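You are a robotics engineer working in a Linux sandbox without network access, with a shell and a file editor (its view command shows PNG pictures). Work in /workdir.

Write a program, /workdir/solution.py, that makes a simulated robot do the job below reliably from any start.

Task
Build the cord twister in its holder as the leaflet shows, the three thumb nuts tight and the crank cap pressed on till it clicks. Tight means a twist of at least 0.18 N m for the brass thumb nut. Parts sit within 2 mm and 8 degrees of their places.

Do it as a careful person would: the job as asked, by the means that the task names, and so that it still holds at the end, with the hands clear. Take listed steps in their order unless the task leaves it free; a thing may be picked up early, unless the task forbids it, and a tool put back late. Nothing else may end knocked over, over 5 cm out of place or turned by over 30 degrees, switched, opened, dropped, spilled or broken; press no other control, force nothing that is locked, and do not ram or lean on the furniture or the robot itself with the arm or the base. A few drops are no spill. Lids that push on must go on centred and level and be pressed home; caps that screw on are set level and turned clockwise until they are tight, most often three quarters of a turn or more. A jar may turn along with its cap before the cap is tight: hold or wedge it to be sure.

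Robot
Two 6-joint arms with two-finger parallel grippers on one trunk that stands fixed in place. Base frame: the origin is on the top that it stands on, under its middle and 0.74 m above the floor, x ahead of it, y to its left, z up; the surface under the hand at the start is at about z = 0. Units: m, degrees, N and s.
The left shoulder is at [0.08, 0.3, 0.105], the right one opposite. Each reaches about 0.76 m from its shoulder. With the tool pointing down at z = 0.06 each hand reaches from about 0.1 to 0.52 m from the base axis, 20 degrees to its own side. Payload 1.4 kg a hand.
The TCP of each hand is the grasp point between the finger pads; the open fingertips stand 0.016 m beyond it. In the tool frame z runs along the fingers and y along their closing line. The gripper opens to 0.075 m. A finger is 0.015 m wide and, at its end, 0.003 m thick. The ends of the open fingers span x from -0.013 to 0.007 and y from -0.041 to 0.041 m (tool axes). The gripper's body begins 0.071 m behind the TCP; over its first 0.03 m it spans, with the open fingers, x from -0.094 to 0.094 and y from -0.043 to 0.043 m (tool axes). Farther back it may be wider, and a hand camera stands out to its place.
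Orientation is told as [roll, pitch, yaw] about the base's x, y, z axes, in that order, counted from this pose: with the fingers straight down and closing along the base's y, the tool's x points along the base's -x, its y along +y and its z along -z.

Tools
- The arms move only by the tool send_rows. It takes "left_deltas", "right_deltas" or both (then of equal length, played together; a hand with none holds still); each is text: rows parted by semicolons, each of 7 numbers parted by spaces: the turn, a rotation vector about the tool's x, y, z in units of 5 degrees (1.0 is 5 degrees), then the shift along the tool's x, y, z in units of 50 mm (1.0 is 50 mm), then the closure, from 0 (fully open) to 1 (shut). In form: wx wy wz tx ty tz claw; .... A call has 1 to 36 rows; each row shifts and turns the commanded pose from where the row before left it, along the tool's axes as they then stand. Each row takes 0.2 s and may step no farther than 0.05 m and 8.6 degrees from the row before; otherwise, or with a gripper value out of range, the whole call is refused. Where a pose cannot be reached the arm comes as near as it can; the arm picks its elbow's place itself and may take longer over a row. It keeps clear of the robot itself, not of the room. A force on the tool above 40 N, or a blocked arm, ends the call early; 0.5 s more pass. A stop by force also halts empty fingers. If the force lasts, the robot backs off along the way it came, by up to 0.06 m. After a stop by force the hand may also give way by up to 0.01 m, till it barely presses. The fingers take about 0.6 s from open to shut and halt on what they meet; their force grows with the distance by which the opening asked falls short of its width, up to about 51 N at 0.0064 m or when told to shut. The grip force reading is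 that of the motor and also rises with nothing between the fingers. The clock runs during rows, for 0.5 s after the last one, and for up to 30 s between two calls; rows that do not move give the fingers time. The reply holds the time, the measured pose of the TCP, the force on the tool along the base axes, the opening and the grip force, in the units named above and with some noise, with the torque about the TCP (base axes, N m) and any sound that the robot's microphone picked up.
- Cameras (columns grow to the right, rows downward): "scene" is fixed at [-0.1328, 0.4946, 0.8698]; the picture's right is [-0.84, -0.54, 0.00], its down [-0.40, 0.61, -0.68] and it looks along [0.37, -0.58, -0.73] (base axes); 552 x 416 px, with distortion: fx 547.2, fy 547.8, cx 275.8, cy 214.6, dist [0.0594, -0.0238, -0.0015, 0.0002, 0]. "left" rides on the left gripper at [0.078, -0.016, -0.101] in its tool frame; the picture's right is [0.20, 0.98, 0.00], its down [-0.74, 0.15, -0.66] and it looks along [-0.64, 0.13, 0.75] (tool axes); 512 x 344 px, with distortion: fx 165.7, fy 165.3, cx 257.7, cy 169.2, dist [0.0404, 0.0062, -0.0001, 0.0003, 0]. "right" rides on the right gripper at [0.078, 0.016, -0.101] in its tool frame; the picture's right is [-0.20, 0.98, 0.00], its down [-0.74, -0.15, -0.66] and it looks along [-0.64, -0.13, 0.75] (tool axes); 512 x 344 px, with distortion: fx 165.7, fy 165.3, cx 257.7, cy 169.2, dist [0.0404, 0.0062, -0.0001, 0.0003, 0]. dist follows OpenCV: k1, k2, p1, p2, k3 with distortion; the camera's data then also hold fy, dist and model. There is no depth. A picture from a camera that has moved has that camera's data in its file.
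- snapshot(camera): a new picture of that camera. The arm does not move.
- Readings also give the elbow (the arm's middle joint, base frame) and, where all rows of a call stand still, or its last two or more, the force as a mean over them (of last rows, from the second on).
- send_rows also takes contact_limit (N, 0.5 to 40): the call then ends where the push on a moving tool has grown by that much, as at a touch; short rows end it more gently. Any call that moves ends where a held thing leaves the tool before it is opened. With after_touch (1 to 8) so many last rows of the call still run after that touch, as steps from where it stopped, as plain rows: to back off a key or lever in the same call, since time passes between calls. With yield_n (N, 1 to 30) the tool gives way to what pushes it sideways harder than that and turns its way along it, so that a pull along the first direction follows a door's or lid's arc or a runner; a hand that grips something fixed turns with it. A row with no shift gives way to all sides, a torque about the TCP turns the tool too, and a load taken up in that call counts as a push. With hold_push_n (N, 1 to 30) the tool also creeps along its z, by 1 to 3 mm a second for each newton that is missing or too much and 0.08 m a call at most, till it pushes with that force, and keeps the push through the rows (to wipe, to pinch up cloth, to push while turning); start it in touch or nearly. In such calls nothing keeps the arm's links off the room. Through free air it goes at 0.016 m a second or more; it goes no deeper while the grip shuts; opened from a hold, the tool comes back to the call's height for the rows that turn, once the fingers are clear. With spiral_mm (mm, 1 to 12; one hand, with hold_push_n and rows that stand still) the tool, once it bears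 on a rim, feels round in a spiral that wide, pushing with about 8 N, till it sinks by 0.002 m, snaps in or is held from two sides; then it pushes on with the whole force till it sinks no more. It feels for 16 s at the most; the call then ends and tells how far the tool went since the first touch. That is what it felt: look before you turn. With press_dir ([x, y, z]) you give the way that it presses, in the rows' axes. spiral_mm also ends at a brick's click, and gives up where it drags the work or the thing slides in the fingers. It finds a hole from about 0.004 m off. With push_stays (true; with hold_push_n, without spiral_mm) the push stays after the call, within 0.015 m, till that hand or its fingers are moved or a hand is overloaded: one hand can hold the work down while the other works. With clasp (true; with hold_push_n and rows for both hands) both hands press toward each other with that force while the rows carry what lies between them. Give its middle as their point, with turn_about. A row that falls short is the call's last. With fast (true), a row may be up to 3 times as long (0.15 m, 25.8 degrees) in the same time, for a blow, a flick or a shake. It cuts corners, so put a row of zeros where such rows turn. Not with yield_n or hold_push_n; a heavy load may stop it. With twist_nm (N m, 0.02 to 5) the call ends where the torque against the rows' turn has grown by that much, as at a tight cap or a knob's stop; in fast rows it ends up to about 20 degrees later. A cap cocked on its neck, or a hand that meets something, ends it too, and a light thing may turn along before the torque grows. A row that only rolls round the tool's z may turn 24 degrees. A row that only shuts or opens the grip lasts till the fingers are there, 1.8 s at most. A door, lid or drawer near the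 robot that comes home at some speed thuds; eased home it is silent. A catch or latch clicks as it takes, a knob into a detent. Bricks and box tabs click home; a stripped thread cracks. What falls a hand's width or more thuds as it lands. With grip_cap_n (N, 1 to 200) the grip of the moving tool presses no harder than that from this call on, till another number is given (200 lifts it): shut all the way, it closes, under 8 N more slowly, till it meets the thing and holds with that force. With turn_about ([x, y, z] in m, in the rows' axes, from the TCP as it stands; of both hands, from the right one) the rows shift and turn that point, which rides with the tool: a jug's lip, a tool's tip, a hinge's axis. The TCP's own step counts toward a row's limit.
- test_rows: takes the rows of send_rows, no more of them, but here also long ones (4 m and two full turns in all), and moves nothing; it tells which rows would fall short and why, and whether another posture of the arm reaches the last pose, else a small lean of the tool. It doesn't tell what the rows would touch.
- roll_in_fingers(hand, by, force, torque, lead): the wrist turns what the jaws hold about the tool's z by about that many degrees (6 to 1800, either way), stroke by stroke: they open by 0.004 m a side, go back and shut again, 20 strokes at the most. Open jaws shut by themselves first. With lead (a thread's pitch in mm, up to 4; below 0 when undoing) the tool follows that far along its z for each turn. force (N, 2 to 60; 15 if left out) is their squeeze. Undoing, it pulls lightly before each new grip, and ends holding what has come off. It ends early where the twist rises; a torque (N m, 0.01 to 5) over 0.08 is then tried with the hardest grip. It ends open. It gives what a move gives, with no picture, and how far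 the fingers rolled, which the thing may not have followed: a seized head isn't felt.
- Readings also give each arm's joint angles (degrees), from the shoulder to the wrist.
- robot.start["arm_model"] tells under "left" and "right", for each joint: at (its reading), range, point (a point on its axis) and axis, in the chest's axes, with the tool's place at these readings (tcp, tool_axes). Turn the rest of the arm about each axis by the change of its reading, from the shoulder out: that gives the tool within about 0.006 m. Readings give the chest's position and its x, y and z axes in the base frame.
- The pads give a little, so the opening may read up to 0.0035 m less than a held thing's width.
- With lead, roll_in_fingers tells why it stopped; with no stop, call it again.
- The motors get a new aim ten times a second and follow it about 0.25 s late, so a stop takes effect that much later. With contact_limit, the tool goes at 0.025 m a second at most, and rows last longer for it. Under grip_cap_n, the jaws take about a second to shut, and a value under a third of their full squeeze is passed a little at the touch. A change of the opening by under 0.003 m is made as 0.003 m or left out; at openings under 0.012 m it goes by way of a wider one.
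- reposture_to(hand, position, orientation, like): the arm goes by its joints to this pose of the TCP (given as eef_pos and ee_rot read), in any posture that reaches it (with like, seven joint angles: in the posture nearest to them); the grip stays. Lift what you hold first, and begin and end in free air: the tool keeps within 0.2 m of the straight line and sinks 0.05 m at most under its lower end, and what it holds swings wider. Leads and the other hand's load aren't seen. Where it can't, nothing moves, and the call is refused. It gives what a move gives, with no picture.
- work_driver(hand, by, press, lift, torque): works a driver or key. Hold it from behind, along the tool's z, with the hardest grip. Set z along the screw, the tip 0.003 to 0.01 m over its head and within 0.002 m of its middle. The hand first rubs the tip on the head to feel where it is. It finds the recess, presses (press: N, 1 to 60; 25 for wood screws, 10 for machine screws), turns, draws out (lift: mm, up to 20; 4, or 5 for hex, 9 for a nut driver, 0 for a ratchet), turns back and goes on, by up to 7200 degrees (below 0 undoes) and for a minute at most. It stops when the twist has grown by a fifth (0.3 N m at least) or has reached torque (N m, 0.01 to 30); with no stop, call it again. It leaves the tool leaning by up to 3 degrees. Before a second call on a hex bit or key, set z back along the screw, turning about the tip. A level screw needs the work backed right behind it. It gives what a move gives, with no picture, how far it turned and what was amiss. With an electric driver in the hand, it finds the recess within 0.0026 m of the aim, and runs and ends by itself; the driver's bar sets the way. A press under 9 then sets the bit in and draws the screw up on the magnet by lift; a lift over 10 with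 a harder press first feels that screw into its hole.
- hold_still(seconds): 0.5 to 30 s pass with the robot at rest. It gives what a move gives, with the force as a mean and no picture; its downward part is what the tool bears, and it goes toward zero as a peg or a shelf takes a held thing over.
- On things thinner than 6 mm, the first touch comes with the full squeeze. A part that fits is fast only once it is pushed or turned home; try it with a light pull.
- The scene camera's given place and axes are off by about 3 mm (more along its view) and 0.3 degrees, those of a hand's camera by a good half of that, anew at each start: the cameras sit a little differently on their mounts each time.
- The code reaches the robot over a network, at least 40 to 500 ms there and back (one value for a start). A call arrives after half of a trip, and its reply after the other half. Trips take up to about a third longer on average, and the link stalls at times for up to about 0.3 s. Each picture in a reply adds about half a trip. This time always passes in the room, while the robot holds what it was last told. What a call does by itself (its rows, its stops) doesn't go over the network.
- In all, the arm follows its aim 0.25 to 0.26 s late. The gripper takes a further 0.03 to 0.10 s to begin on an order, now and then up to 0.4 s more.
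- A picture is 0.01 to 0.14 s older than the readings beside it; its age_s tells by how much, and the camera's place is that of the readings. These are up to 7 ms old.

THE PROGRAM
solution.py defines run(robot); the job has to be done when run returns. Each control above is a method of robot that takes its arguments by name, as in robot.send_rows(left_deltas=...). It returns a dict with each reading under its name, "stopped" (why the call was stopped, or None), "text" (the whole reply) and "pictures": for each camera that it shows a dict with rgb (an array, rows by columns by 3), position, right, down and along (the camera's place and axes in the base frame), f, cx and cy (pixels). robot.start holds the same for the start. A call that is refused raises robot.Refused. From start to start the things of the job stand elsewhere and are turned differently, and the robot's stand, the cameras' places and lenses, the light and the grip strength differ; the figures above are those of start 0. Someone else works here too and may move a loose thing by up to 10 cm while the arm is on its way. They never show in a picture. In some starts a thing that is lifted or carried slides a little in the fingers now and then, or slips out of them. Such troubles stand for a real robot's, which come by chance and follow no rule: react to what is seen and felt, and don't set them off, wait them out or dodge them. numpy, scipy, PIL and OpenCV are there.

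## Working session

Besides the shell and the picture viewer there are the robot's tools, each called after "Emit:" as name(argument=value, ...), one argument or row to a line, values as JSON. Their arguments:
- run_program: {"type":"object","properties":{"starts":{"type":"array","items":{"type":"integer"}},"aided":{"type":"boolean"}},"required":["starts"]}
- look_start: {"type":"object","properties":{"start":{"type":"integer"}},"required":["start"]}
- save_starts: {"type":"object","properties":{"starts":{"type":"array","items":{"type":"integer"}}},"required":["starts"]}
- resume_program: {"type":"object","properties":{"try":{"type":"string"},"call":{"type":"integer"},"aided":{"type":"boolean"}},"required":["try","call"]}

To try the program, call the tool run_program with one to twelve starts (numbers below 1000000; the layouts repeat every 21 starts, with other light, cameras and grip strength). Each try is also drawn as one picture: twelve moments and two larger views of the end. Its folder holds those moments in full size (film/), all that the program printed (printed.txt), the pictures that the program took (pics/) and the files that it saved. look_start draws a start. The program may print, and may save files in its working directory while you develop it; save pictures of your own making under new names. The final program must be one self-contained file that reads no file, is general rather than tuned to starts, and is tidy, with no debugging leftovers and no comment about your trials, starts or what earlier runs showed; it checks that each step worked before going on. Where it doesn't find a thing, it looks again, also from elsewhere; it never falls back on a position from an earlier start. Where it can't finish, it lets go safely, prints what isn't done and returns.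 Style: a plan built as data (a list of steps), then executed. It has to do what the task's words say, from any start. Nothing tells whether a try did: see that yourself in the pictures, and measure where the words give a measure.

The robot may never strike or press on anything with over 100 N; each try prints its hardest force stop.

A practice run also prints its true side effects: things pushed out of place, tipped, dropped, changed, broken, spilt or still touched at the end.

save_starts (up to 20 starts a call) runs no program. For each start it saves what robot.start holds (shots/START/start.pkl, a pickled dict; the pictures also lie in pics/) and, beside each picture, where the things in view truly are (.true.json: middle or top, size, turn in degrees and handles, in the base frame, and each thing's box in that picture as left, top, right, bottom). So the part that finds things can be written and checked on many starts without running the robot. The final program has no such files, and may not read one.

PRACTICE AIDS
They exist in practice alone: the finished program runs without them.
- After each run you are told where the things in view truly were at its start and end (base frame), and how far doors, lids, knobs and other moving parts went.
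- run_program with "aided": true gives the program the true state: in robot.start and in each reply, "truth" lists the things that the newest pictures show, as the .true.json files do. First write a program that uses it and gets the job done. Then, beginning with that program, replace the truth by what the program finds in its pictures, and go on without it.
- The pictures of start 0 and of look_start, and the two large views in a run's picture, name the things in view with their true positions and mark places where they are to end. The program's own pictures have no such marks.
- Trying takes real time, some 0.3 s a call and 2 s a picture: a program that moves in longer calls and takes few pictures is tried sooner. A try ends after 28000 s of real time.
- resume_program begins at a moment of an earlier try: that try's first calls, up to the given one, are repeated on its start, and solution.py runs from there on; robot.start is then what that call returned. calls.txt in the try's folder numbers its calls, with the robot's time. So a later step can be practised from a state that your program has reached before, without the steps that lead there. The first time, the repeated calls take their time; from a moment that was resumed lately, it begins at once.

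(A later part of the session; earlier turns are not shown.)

```bash
cd /workdir; wc -l src/*.py dev/*.py; ls runs | tail -30
```

```text
  191 src/a_geom.py
  134 src/b_camera.py
  193 src/c_calib.py
  146 src/d_shapes.py
  124 src/e_arm.py
   90 src/g_paddle.py
  105 src/h_parts.py
  173 src/i_see.py
   82 src/m_bench.py
   82 dev/ba.py
   21 dev/cam.py
   36 dev/fitm.py
   59 dev/har.py
   45 dev/kin.py
    8 dev/ld.py
   92 dev/off.py
   22 dev/rec.py
 1603 total
002_start20
003_start2
004_start2
004_start5
004_start8
005_start2
005_start23
005_start26
005_start29
005_start5
005_start8
006_start8
007_start0
007_start1
007_start3
007_start4
007_start6
007_start7
008_start10
008_start11
008_start12
008_start13
008_start14
008_start2
008_start3
008_start9
```

```bash
cd /workdir; cat src/a_geom.py src/b_camera.py
```

```text
import functools
import math
from dataclasses import dataclass, field, replace

import cv2
import numpy as np
import scipy.sparse.csgraph
from scipy import ndimage, sparse, spatial
from scipy.spatial.transform import Rotation

cv2.setNumThreads(1)

# ---------------------------------------------------------------- geometry

MM = 0.001
DEG = math.pi / 180
EX, EY, UP = np.eye(3)
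TOOL_DOWN = np.diag([-1.0, 1.0, -1.0])


def norm(v):
    return np.linalg.norm(v, axis=-1)


def unit(v):
    v = np.asarray(v, float)
    return v / np.maximum(norm(v), 1e-12)[..., None]


def dot(a, b):
    return (a * b).sum(-1)


def wrap(angle, period=2 * math.pi):
    return (angle + period / 2) % period - period / 2


def heading(angle):
    angle = np.asarray(angle, float)
    return np.stack([np.cos(angle), np.sin(angle), 0 * angle], -1)


def angle_between(a, b):
    return np.arccos(np.clip(dot(unit(a), unit(b)), -1, 1))


def turn(rotvec):
    return Rotation.from_rotvec(np.array(rotvec, float)).as_matrix()


def turn_vector(matrix):
    return Rotation.from_matrix(matrix).as_rotvec()


def axis_turn(axis, angle):
    """Rotation matrices about the x, y or z axis (0, 1, 2) for any array of angles."""
    c, s = np.cos(angle), np.sin(angle)
    i, j = (axis + 1) % 3, (axis + 2) % 3
    m = np.zeros(np.shape(angle) + (3, 3))
    m[..., axis, axis] = 1
    m[..., i, i] = m[..., j, j] = c
    m[..., j, i], m[..., i, j] = s, -s
    return m


def shortest_turn(a, b):
    """The smallest rotation that takes direction a to direction b."""
    axis = np.cross(a, b)
    if norm(axis) < 1e-9:
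        axis = np.cross(a, EX if abs(a[0]) < 0.9 else EY)
    return turn(unit(axis) * angle_between(a, b))


def pose(rotation=None, position=(0, 0, 0)):
    """Homogeneous 4 x 4 matrices from rotations and positions."""
    rotation = np.eye(3) if rotation is None else np.asarray(rotation)
    position = np.asarray(position, float)
    m = np.zeros(np.broadcast_shapes(rotation.shape[:-2], position.shape[:-1]) + (4, 4))
    m[..., :3, :3], m[..., :3, 3], m[..., 3, 3] = rotation, position, 1
    return m


def inverse(m):
    back = np.swapaxes(m[..., :3, :3], -1, -2)
    return pose(back, -(back @ m[..., :3, 3:])[..., 0])


def place(m, points):
    """Points of a body carried to one or many poses."""
    points = np.asarray(points, float)
    if points.ndim == 1:
        return m[..., :3, :3] @ points + m[..., :3, 3]
    return points @ np.swapaxes(m[..., :3, :3], -1, -2) + m[..., None, :3, 3]


def shifted(m, shift):
    return pose(m[..., :3, :3], m[..., :3, 3] + shift)


def nudged(m, step):
    """A pose shifted by step[:3] and turned about its own origin by step[3:], in base axes."""
    return pose(turn(step[3:]) @ m[:3, :3], m[:3, 3] + step[:3])


def difference(a, b):
    """The step that nudges pose b into pose a."""
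    rotation = a[..., :3, :3] @ np.swapaxes(b[..., :3, :3], -1, -2)
    return np.concatenate([a[..., :3, 3] - b[..., :3, 3], turn_vector(rotation)], -1)


def turned_about(m, point, rotvec):
    rotation = turn(rotvec)
    return pose(rotation, point - rotation @ point) @ m


def flat_pose(x, y, yaw, z=0.0):
    return pose(axis_turn(2, yaw), (x, y, z))


def yaw_of(m):
    return math.atan2(m[1, 0], m[0, 0])


def tool_rotation(azimuth, lean, bank=0.0):
    """Fingers down with the camera behind them, leaning forward along the azimuth, then sideways."""
    return axis_turn(2, azimuth) @ axis_turn(0, bank) @ axis_turn(1, -np.asarray(lean)) @ TOOL_DOWN


# ---------------------------------------------------------------- kinematics

BASE_X, BASE_Y = 0.06, 0.3
SHOULDER = np.array([0.02, 0.0, 0.105])
UPPER_ARM = 0.264
FOREARM = np.array([0.245, 0.0, 0.06])
WRIST = 0.074
WRIST_TO_TCP = np.array([0.044, 0.0, 0.1663])
LINK_MASSES = (1.5, 1.0, 0.47, 0.4, 0.7)


def chain(q):
    """Tool pose and joint centres (shoulder, elbow, wrist pitch, wrist cross) over the arm's foot."""
    q = np.asarray(q, float)
    swing = axis_turn(2, q[..., 0])
    upper = swing @ axis_turn(1, q[..., 1])
    fore = upper @ axis_turn(1, q[..., 2] - math.pi / 2)
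    wrist = fore @ axis_turn(1, q[..., 3] - math.pi / 2)
    hand = wrist @ axis_turn(0, q[..., 4]) @ axis_turn(2, q[..., 5]) @ TOOL_DOWN
    shoulder = swing @ SHOULDER
    elbow = shoulder + upper[..., 2] * UPPER_ARM
    pitch = elbow + fore @ FOREARM
    cross = pitch - wrist[..., 2] * WRIST
    return pose(hand, cross + hand @ WRIST_TO_TCP), np.stack([shoulder, elbow, pitch, cross], -2)


def solve_chain(tool):
    """Joint angles, elbow up, for tool poses over the arm's foot; NaN out of reach."""
    cross = place(tool, -WRIST_TO_TCP)
    q1 = np.arctan2(cross[..., 1], cross[..., 0])
    m = axis_turn(2, -q1) @ tool[..., :3, :3] @ TOOL_DOWN
    slope = np.arctan2(m[..., 0, 2], m[..., 2, 2])
    q5 = -np.arcsin(np.clip(m[..., 1, 2], -1, 1))
    q6 = np.arctan2(m[..., 1, 0], m[..., 1, 1])
    out = np.hypot(cross[..., 0], cross[..., 1]) + WRIST * np.sin(slope) - SHOULDER[0]
    high = cross[..., 2] + WRIST * np.cos(slope) - SHOULDER[2]
    fore = norm(FOREARM)
    with np.errstate(invalid="ignore"):
        bend = np.arccos((out ** 2 + high ** 2 - UPPER_ARM ** 2 - fore ** 2) / (2 * UPPER_ARM * fore))
    q2 = np.arctan2(out, high) - np.arctan2(fore * np.sin(bend), UPPER_ARM + fore * np.cos(bend))
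    q3 = bend + math.atan2(FOREARM[2], FOREARM[0])
    return np.stack([q1, q2, q3, slope + math.pi - q2 - q3, q5, q6], -1)


def joint_axes(q):
    """A point on each joint's axis, the axes, and the tool pose."""
    tool, centres = chain(q)
    level = heading(q[..., 0] + math.pi / 2)
    across = unit(np.cross(level, centres[..., 2, :] - centres[..., 3, :]))
    axes = np.stack([UP + 0 * level, level, level, level, across, -tool[..., :3, 2]], -2)
    points = np.concatenate([0 * centres[..., :1, :], centres, centres[..., 3:, :]], -2)
    return points, axes, tool


def gravity_torques(q):
    points, axes, tool = joint_axes(np.asarray(q, float))
    p = np.moveaxis(points, -2, 0)
    middles = [(p[1] + p[2]) / 2, (p[2] + p[3]) / 2, (p[3] + p[4]) / 2, p[4], place(tool, (-0.035, 0, -0.11))]
    torques = np.zeros(np.shape(q))
    for link, (mass, middle) in enumerate(zip(LINK_MASSES, middles)):
        moment = dot(axes, np.cross(middle[..., None, :] - points, -9.81 * mass * UP))
        torques[..., :link + 2] += moment[..., :link + 2]
    return torques


# ---------------------------------------------------------------- pictures

class View:
    """One picture, its lens and the best estimate of where it was taken from."""

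    def __init__(self, picture, arm=None):
        self.rgb = np.ascontiguousarray(picture["rgb"])
        self.focal = np.array([picture["f"], picture.get("fy", picture["f"])], float)
        self.middle = np.array([picture["cx"], picture["cy"]], float)
        self.dist = np.array(picture.get("dist", np.zeros(5)), float)
        self.size = np.array(self.rgb.shape[1::-1])
        self.pose, self.arm, self.arm_solids = np.eye(4), arm, np.zeros((0, 16))
        self.open = np.ones(self.rgb.shape[:2], bool)

    def white(self):
        """The colour of a well lit grey thing in this picture."""
        return self.arm.tint * np.percentile(self.rgb[::3, ::3, 1][self.open[::3, ::3]], 75)

    @property
    def eye(self):
        return self.pose[:3, 3]

    def blocks(self, solids):
        """Solids that may hide things in this picture: the given ones, and the arms as they then stood."""
        return np.concatenate([solids, self.arm_solids])

    def local(self, points):
        return (np.asarray(points, float) - self.eye) @ self.pose[:3, :3]

    def project(self, points):
        c = self.local(points)
        depth = np.maximum(c[..., 2], 1e-4)
        x, y = np.clip(c[..., 0] / depth, -3, 3), np.clip(c[..., 1] / depth, -3, 3)
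        k1, k2, p1, p2, k3 = self.dist
        r = x * x + y * y
        gain = 1 + np.minimum(r, 4 if k2 >= 0 else 1) * (k1 + np.minimum(r, 4 if k2 >= 0 else 1) * (k2 + r * k3))
        u = x * gain + 2 * p1 * x * y + p2 * (r + 2 * x * x)
        v = y * gain + p1 * (r + 2 * y * y) + 2 * p2 * x * y
        return np.stack([u, v], -1) * self.focal + self.middle

    def slopes(self, pixels):
        """Undistorted x/z and y/z of pixels."""
        pixels = np.asarray(pixels, float)
        lens = np.array([[self.focal[0], 0, self.middle[0]], [0, self.focal[1], self.middle[1]], [0, 0, 1]])
        stop = (cv2.TERM_CRITERIA_COUNT, 12, 0)
        flat = cv2.undistortPointsIter(pixels.reshape(-1, 1, 2), lens, self.dist, None, None, stop)
        return flat.reshape(pixels.shape)

    def rays(self, pixels):
        slopes = self.slopes(pixels)
        return unit(np.concatenate([slopes, np.ones_like(slopes[..., :1])], -1) @ self.pose[:3, :3].T)

    def on_level(self, pixels, height):
        rays = self.rays(pixels)
        return self.eye + rays * (height - self.eye[2]) / rays[..., 2:]

    def shows(self, pixels, margin=2):
        """Whether pixels lie in the picture and off the hand's own fingers."""
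        inside = ((pixels >= margin) & (pixels <= self.size - 1 - margin)).all(-1)
        at = np.clip(np.rint(pixels).astype(int), 0, self.size - 1)
        return inside & self.open[at[..., 1], at[..., 0]]

    def gradient(self, points):
        """How the pixels of points move as the points do: (n, 2, 3)."""
        moved = self.project(points[:, None] + 1e-5 * np.eye(4, 3))
        return (moved[:, :3] - moved[:, 3:]).transpose(0, 2, 1) / 1e-5


def sample(image, pixels):
    """Image values at an array of pixels."""
    flat = np.asarray(pixels, np.float32).reshape(-1, 2)
    if not len(flat):
        return np.zeros(pixels.shape[:-1] + image.shape[2:], np.float32)
    grid = np.resize(flat, (-(-len(flat) // 256), 256, 2))
    values = cv2.remap(image, grid, None, cv2.INTER_LINEAR, borderMode=cv2.BORDER_REPLICATE).astype(np.float32)
    return values.reshape((-1,) + image.shape[2:])[:len(flat)].reshape(pixels.shape[:-1] + image.shape[2:])


def level_grid(x_range, y_range, step, height=0.0):
    x, y = np.meshgrid(np.arange(*x_range, step), np.arange(*y_range, step), indexing="ij")
    return np.stack([x, y, np.full_like(x, height)], -1)


def edge_equations(view, points, tangents, tolerance, favour):
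    """Looks across each model edge point for the picture's edge.

    favour gives, for the colours on both sides of a place, how much that looks like the edge sought. The result is
    weighted equations, rows @ (shift of each point) = misses, and for each point how well an edge lies on it.
    """
    pixels, slope = view.project(points), view.gradient(points)
    along = unit(np.einsum("nab,nb->na", slope, tangents))
    normals = np.stack([-along[:, 1], along[:, 0]], 1)
    reach = max(1.5, 2.5 * tolerance)
    steps = np.arange(-2 * math.ceil(reach) - 4, 2 * math.ceil(reach) + 5) * 0.5
    lines = pixels[:, None] + steps[:, None] * normals[:, None] + np.array([-0.8, 0, 0.8])[:, None, None, None] * along[:, None]
    profile = sample(view.rgb, lines).mean(0)
    strength = norm(profile[:, 4:] - profile[:, :-4] + profile[:, 3:-1] - profile[:, 1:-3])
    peaks = (strength[:, 1:-1] >= strength[:, :-2]) & (strength[:, 1:-1] > strength[:, 2:])
    merit = peaks * favour(profile[:, :-6], profile[:, 6:])
    best = (merit * np.sqrt(strength[:, 1:-1]) * np.exp(-0.5 * (steps[3:-3] / reach) ** 2)).argmax(1)
    rows = np.arange(len(points))
    before, top, after = (strength[rows, best + k] for k in range(3))
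    offsets = steps[3 + best] + 0.25 * np.clip((before - after) / np.minimum(before - 2 * top + after, -1e-6), -1, 1)
    clear = view.shows(pixels + offsets[:, None] * normals)
    support = clear * merit[rows, best] * np.clip((top - 8) / 25, 0, 1) / (1 + (offsets / tolerance / 1.5) ** 2)
    weight = np.sqrt(support / (1 + (offsets / tolerance / 1.5) ** 2)) / 0.5
    return np.einsum("na,nab->nb", normals, slope) * weight[:, None], offsets * weight, support


def darkening(left, right):
    return np.clip((left - right)[..., :2].sum(-1) / 20, 0, 1)


def circle(radius, count, middle=(0, 0, 0)):
    """Points and counter-clockwise tangents of a level circle."""
    angles = (np.arange(count) + 0.5) * 2 * math.pi / count
    return np.asarray(middle) + radius * heading(angles), heading(angles + math.pi / 2)


def polyline(corners, spacing):
    """Points and tangents along straight pieces."""
    points, tangents = [], []
    for a, b in zip(np.asarray(corners, float), np.asarray(corners, float)[1:]):
        count = max(1, round(norm(b - a) / spacing))
        points.append(a + (np.arange(count)[:, None] + 0.5) / count * (b - a))
        tangents.append(np.tile(unit(b - a), (count, 1)))
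    return np.concatenate(points), np.concatenate(tangents)


def joined(pieces):
    return tuple(np.concatenate(column) for column in zip(*pieces))
```

```bash
cd /workdir; cat src/c_calib.py src/d_shapes.py
```

```text
# ---------------------------------------------------------------- where an arm truly is

CAMERA_TURN = {"right": (-0.51518, -0.63271, 1.68977), "left": (-0.5997, -0.48825, 1.3037)}


class Body:
    """Turns an arm's readings into true poses and back.

    The errors are joint offsets, a shifted and tilted foot, a shifted camera mount and joints that
    bend under gravity. All are fitted from the pictures at each start.
    """

    SPREAD = np.concatenate([np.array([1, 1.5, 1.5, 4, 3, 4]) * DEG, [15 * MM] * 3, [1.5 * DEG] * 3,
                             [2.5 * MM] * 3, [0.06 * DEG] * 3, np.array([0.01, 0.03, 0.08, 0.3, 0.8, 1]) * DEG])

    def __init__(self, side, start):
        self.side = side
        self.sign = 1 if side == "right" else -1
        self.foot = np.array([BASE_X, -self.sign * BASE_Y, 0.0])
        ranges = np.radians(np.array(start["arm_model"][side]["range"])[[0, 1, 3, 4, 5, 6]])
        ranges[4] -= math.pi / 2
        self.limits = np.sort(ranges * np.array([self.sign, 1, 1, 1, -self.sign, -self.sign])[:, None])
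        self.told_mount = pose(turn(CAMERA_TURN[side]), (0.0776, self.sign * 0.016, -0.1012))
        self.errors = np.zeros(len(self.SPREAD))

    def read_pose(self, reply):
        angles = Rotation.from_euler("xyz", reply[self.side + "_ee_rot"], degrees=True)
        return pose(angles.as_matrix() @ TOOL_DOWN, reply[self.side + "_eef_pos"])

    def told_pose(self, q):
        return shifted(chain(q)[0], self.foot)

    def told_joints(self, tool):
        return solve_chain(shifted(tool, -self.foot))

    def parts(self, q, errors=None):
        e = self.errors if errors is None else errors
        bend = e[:6] + e[18:24] * gravity_torques(q)
        return pose(turn(e[9:12]), self.foot + e[6:9]), bend, nudged(self.told_mount, e[12:18])

    @property
    def mount(self):
        return nudged(self.told_mount, self.errors[12:18])

    def true_chain(self, q):
        foot, bend, _ = self.parts(q)
        tool, centres = chain(q + bend)
        return foot @ tool, place(foot, centres)

    def true_pose(self, q):
        return self.true_chain(q)[0]

    def camera(self, q, errors=None):
        foot, bend, mount = self.parts(q, errors)
        return foot @ chain(q + bend)[0] @ mount

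    def joints(self, tool):
        """The readings at which the tool truly has the given poses; NaN out of reach."""
        q = solve_chain(inverse(self.parts(np.zeros(6))[0]) @ tool)
        return q - self.parts(q - self.errors[:6])[1]

    def slack(self, q):
        """How far joints are from their nearest limit; negative beyond it or out of reach."""
        room = np.minimum(q - self.limits[:, 0], self.limits[:, 1] - q).min(-1)
        return np.nan_to_num(room, nan=-1.0)


def feature_tracks(views):
    """Corners seen in three or more views: rows of (view, point), their pixels, and the points."""
    finder = cv2.SIFT_create(900, contrastThreshold=0.015, enable_precise_upscale=True)
    found = []
    for view in views:
        keys, codes = finder.detectAndCompute(cv2.cvtColor(view.rgb, cv2.COLOR_RGB2GRAY), view.open.astype(np.uint8))
        small = [i for i, key in enumerate(keys) if key.size < 12]
        pixels = np.array([keys[i].pt for i in small]).reshape(-1, 2)
        codes = np.sqrt(codes[small] / codes[small].sum(1, keepdims=True)) if len(small) > 20 else None
        found.append((pixels, codes))
    first = np.cumsum([0] + [len(pixels) for pixels, _ in found])
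    rays = [view.rays(pixels) if len(pixels) else np.zeros((0, 3)) for view, (pixels, _) in zip(views, found)]
    links = [np.zeros((0, 2), int)]
    for i, (a, (a_pixels, a_codes)) in enumerate(zip(views, found)):
        for j, (b, (b_pixels, b_codes)) in enumerate(zip(views[:i], found)):
            if a_codes is None or b_codes is None:
                continue
            unlike = 1 - a_codes @ b_codes.T
            nearest = unlike.argmin(1)
            two = np.partition(unlike, 1, axis=1)[:, :2]
            plane = unit(np.cross(b.eye - a.eye, rays[i]))
            pairs = np.flatnonzero((two[:, 0] < 0.62 * two[:, 1]) & (unlike.argmin(0)[nearest] == np.arange(len(two)))
                                   & (np.abs(dot(plane, rays[j][nearest])) < 0.22))
            if len(pairs) < 13:
                continue
            _, agree = cv2.findEssentialMat(a.slopes(a_pixels[pairs]), b.slopes(b_pixels[nearest[pairs]]),
                                            np.eye(3), cv2.RANSAC, 0.999, 0.006)
            if agree is not None and agree.sum() >= 11:
                pairs = pairs[agree[:, 0] > 0]
                links.append(np.stack([first[i] + pairs, first[j] + nearest[pairs]], 1))
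    links = np.concatenate(links)
    graph = sparse.coo_matrix((np.ones(len(links)), links.T), shape=(first[-1],) * 2)
    group = sparse.csgraph.connected_components(graph, directed=False)[1]
    owner = np.repeat(np.arange(len(views)), np.diff(first))
    all_rays, all_pixels = np.concatenate(rays), np.concatenate([pixels for pixels, _ in found])
    eyes = np.array([view.eye for view in views])
    rows, points = [], []
    for label in np.flatnonzero(np.bincount(group) >= 3):
        members = np.flatnonzero(group == label)
        point, firmness = meeting_point(eyes[owner[members]], all_rays[members])
        sight = point - eyes[owner[members]]
        if (len(set(owner[members])) == len(members) and firmness > 0.004 and norm(sight).min() > 0.05
                and angle_between(sight, all_rays[members]).max() < 0.2):
            rows += [(owner[m], len(points), m) for m in members]
            points.append(point)
    rows = np.array(rows, int).reshape(-1, 3)
    return rows[:, :2], all_pixels[rows[:, 2]], np.array(points).reshape(-1, 3)


def meeting_point(eyes, rays):
    across = np.eye(3) - rays[:, :, None] * rays[:, None, :]
    total = across.sum(0)
    point = np.linalg.solve(total + 1e-9 * np.eye(3), np.einsum("nij,nj->i", across, eyes))
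    return point, np.linalg.eigvalsh(total)[0] / len(rays)


class Survey:
    """Bundle adjustment of both arms' errors from features shared by the pictures and from known edges."""

    PLAY = np.array([0.4 * MM] * 3 + [0.08 * DEG] * 3)

    def __init__(self, bodies, views):
        self.bodies, self.views = bodies, views
        self.rows, self.pixels, self.points = feature_tracks(views)
        self.extra = np.zeros((len(views), 6))

    def pose_views(self):
        """Sets the views' poses from the unknowns; gives how the poses move with them."""
        count = len(Body.SPREAD)
        link = np.zeros((len(self.views), 6, count * len(self.bodies) + self.extra.size))
        link[:, :, -self.extra.size:] = np.eye(self.extra.size).reshape(-1, 6, self.extra.size)
        for b, body in enumerate(self.bodies):
            own = [i for i, view in enumerate(self.views) if view.arm is body]
            q = np.array([self.views[i].q for i in own])
            poses = body.camera(q)
            for k, step in enumerate(np.eye(count) * 1e-5):
                link[own, :, b * count + k] = difference(body.camera(q, body.errors + step), poses) / 1e-5
            for i, camera in zip(own, poses):
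                self.views[i].pose = nudged(camera, self.extra[i])
        return link.reshape(self.extra.size, -1)

    def adjust(self, tolerances, edge_terms=None):
        """One Gauss-Newton step for each outlier tolerance (pixels)."""
        size = self.extra.size
        spread = np.concatenate([Body.SPREAD] * len(self.bodies) + [self.PLAY] * len(self.views))
        which, point = self.rows.T
        for tolerance in tolerances:
            link = self.pose_views()
            miss, slope = np.zeros((len(which), 2)), np.zeros((len(which), 2, 3))
            for i, view in enumerate(self.views):
                own = which == i
                miss[own] = self.pixels[own] - view.project(self.points[point[own]])
                slope[own] = view.gradient(self.points[point[own]])
            weight = 1 / (0.5 * np.sqrt(1 + dot(miss, miss) / tolerance ** 2))
            miss, slope = miss * weight[:, None], slope * weight[:, None, None]
            sight = self.points[point] - np.array([view.eye for view in self.views])[which]
            on_view = np.concatenate([-slope, np.cross(slope, sight[:, None])], 2)
            by_view = sparse.bsr_matrix((on_view, which, np.arange(len(which) + 1)), shape=(miss.size, size))
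            by_point = sparse.bsr_matrix((slope, point, np.arange(len(which) + 1)), shape=(miss.size, self.points.size))
            blocks = np.tile(np.eye(3) * 100.0, (len(self.points), 1, 1))
            np.add.at(blocks, point, slope.transpose(0, 2, 1) @ slope)
            loose = sparse.bsr_matrix((np.linalg.inv(blocks), np.arange(len(blocks)), np.arange(len(blocks) + 1)))
            mixed, pull = by_view.T @ by_point, by_point.T @ miss.ravel()
            firm = (by_view.T @ by_view - mixed @ loose @ mixed.T).toarray()
            push = by_view.T @ miss.ravel() - mixed @ (loose @ pull)
            for i, view in enumerate(self.views if edge_terms else []):
                rows, misses = edge_terms(view, tolerance)
                firm[6 * i:6 * i + 6, 6 * i:6 * i + 6] += rows.T @ rows
                push[6 * i:6 * i + 6] += rows.T @ misses
            now = np.concatenate([body.errors for body in self.bodies] + [self.extra.ravel()])
            step = np.linalg.solve(link.T @ firm @ link + np.diag(spread ** -2), link.T @ push - now / spread ** 2)
            for body, change in zip(self.bodies, step[:-size].reshape(len(self.bodies), -1)):
                body.errors = body.errors + change
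            self.extra += step[-size:].reshape(-1, 6)
            self.points += (loose @ (pull - mixed.T @ (link @ step))).reshape(-1, 3)
        self.pose_views()

    def carry(self, motion):
        """Moves the whole solution rigidly."""
        for body in self.bodies:
            foot = motion @ body.parts(np.zeros(6))[0]
            body.errors[6:12] = difference(foot, pose(position=body.foot))
        self.points = place(motion, self.points)
        self.pose_views()


# ---------------------------------------------------------------- keeping clear of things

WORLD = np.eye(4)


def block(frame, x, y, z, radius=0):
    """A solid given by its ranges (mm) in a frame, grown sideways by a radius."""
    ranges = np.array([x, y, z], float) * MM
    back = inverse(frame @ pose(position=ranges.mean(1)))
    return np.concatenate([back[:3].ravel(), np.ptp(ranges, axis=1) / 2, [radius * MM]])


def post(frame, radius, z, at=(0, 0)):
    return block(frame, [at[0]] * 2, [at[1]] * 2, z, radius)


def rod(a, b, radius):
    return post(pose(shortest_turn(UP, b - a), a), radius, (-radius / 2, norm(b - a) / MM + radius / 2))


def signed_distance(solids, points):
    x, y, z = (np.abs(dot(solids[..., 4 * k:4 * k + 3], points) + solids[..., 4 * k + 3]) - solids[..., 12 + k]
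               for k in range(3))
    side = np.hypot(np.maximum(x, 0), np.maximum(y, 0)) + np.minimum(np.maximum(x, y), 0) - solids[..., 15]
    return np.hypot(np.maximum(side, 0), np.maximum(z, 0)) + np.minimum(np.maximum(side, z), 0)


class Cloud:
    """Points on a moving body, each with the room that it wants around it."""

    FAR = 0.03

    def __init__(self, points, pads=0.0):
        rows = np.c_[points, np.broadcast_to(pads, len(points))]
        rows = np.resize(rows, (32 * -(-len(rows) // 32), 4))
        rows = rows[spatial.cKDTree(rows[:, :3], leafsize=4).indices].reshape(32, -1, 4)
        self.points, self.pads = rows[..., :3], rows[..., 3]
        self.middles = self.points.mean(1)
        self.radii = (norm(self.points - self.middles[:, None]) + self.pads).max(1)

    def clearance(self, poses, solids):
        """The least distance to the solids at each pose, up to FAR."""
        poses, solids = np.reshape(poses, (-1, 4, 4)), np.reshape(solids, (-1, 16))
        least = np.full(len(poses), self.FAR)
        for first in range(0, len(poses), 64):
            some = poses[first:first + 64]
            rough = signed_distance(solids, place(some, self.middles)[:, :, None]) - self.radii[:, None]
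            which, group, solid = np.nonzero(rough < self.FAR)
            fine = signed_distance(solids[solid, None], place(some[which], self.points[group])) - self.pads[group]
            np.minimum.at(least, first + which, fine.min(1, initial=self.FAR))
        return least


def frustum(first, second):
    """Corners (2, 2, 2, 3) between two level rectangles, each given as z, x range and y range in mm."""
    return np.array([[[(x, y, z) for y in ys] for x in xs] for z, xs, ys in (first, second)], float) * MM


def skin(corners, spacing):
    """Points on the faces of a frustum."""
    counts = [2 + int(norm(np.diff(corners, axis=k)).max() / (spacing * MM)) for k in range(3)]
    blends = [np.linspace((1, 0), (0, 1), count) for count in counts]
    points = np.einsum("ia,jb,kc,abcx->ijkx", *blends, corners)
    outer = np.ones(counts, bool)
    outer[1:-1, 1:-1, 1:-1] = False
    return points[outer]


FINGER = ((16, -6.5, 7.5, 2.5), (-1, -17.5, 8, 4.5), (-12, -27, 8, 6.5), (-29, -37, 8, 13),
          (-41, -52, 8.5, 18), (-53, -96, 9, 24), (-70, -96, 9, 26))
OPEN = 0.075


def hand_pieces(opening, sign):
    """The hand as frustums in the tool frame, each with its sampling step (mm)."""
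    half, pieces = opening / 2 / MM, []
    for side in (1, -1):
        levels = [(z, (back, front), (side * half, side * (half + thick))) for z, back, front, thick in FINGER]
        pieces += [(frustum(a, b), step) for a, b, step in zip(levels, levels[1:], (4, 4, 6, 8, 12, 14))]
    for x, y, z in (((-98, 12), (-46, 46), (-92, -60)), ((-76, -12), (-32, 32), (-205, -92)),
                    ((58, 96), (16 * sign - 20, 16 * sign + 20), (-124, -84)), ((-12, 70), (-12, 20), (-135, -100))):
        pieces.append((frustum((z[0], x, y), (z[1], x, y)), 16))
    return pieces


@functools.lru_cache(maxsize=None)
def hand_cloud(opening_mm, sign):
    skins = [(skin(corners, step), (step - 4) * 0.4 * MM) for corners, step in hand_pieces(opening_mm * MM, sign)]
    return Cloud(*joined([(points, np.full(len(points), pad)) for points, pad in skins]))


def cover_up(view, outlines, margin):
    """Marks the pixels behind convex point sets as showing nothing of the table."""
    mask = np.zeros(view.open.shape, np.uint8)
    for points in outlines:
        ahead = points[view.local(points)[:, 2] > 0.012]
        if len(ahead) > 2:
            cv2.fillConvexPoly(mask, cv2.convexHull(np.rint(view.project(ahead)).astype(np.int32)), 1)
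    view.open &= cv2.dilate(mask, np.ones((2 * margin + 1,) * 2, np.uint8)) == 0


def first_hits(solids, eye, points):
    """Where the sight lines to points first enter each solid: 0 at the eye, 1 at the point, else infinite."""
    solids = np.reshape(solids, (-1, 16))
    frames, radius = solids[:, :12].reshape(-1, 3, 4), solids[:, 15]
    start = frames[:, :, :3] @ eye + frames[:, :, 3]
    way = ((points - eye) @ frames[:, :, :3].reshape(-1, 3).T).reshape(len(points), len(solids), 3) + 1e-12
    spread = (solids[:, 12:15] + radius[:, None] * (1, 1, 0)) / np.abs(way)
    enter, leave = (-start / way - spread).max(-1), (-start / way + spread).min(-1)
    square = dot(way[..., :2], way[..., :2])
    middle = -dot(start[:, :2], way[..., :2]) / square
    outer = norm(solids[:, 12:14]) + radius
    half = np.sqrt(np.maximum(middle ** 2 - (dot(start[:, :2], start[:, :2]) - outer ** 2) / square, 0))
    enter, leave = np.maximum(enter, middle - half), np.minimum(leave, middle + half)
    return np.where((enter < leave) & (enter > 0), enter, np.inf)


def in_sight(solids, eye, points, depth=0.3 * MM):
    """Whether no solid lies more than a small depth before the points."""
    return (1 - first_hits(solids, eye, points).min(1, initial=np.inf)) * norm(points - eye) < depth


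def hand_solids(tool, opening, sign):
    ranges = [np.stack([corners.min((0, 1, 2)), corners.max((0, 1, 2))], 1) for corners, _ in hand_pieces(opening, sign)]
    return [block(tool, *(sides / MM)) for sides in ranges]


def segment_gap(points, a, b):
    """Distances of points (n, k, 3) from segments (n, 3)."""
    way, offset = (b - a)[:, None], points - a[:, None]
    return norm(offset - way * np.clip(dot(offset, way) / dot(way, way), 0, 1)[..., None])


def carried(solids, frames):
    """Solids of a body, carried to one or many poses."""
    moved = solids[:, :12].reshape(-1, 3, 4) @ inverse(frames)[..., None, :, :]
    moved = moved.reshape(moved.shape[:-2] + (12,))
    return np.concatenate([moved, np.broadcast_to(solids[:, 12:], moved.shape[:-1] + (4,))], -1)


def floor_height(solids, points):
    """The height of the highest solid over or under each point."""
    eye = np.array([0.3, 0, 100.0])
    return eye[2] * (1 - first_hits(solids, eye, points * (1, 1, 0)).min(1).clip(0, 1))
```

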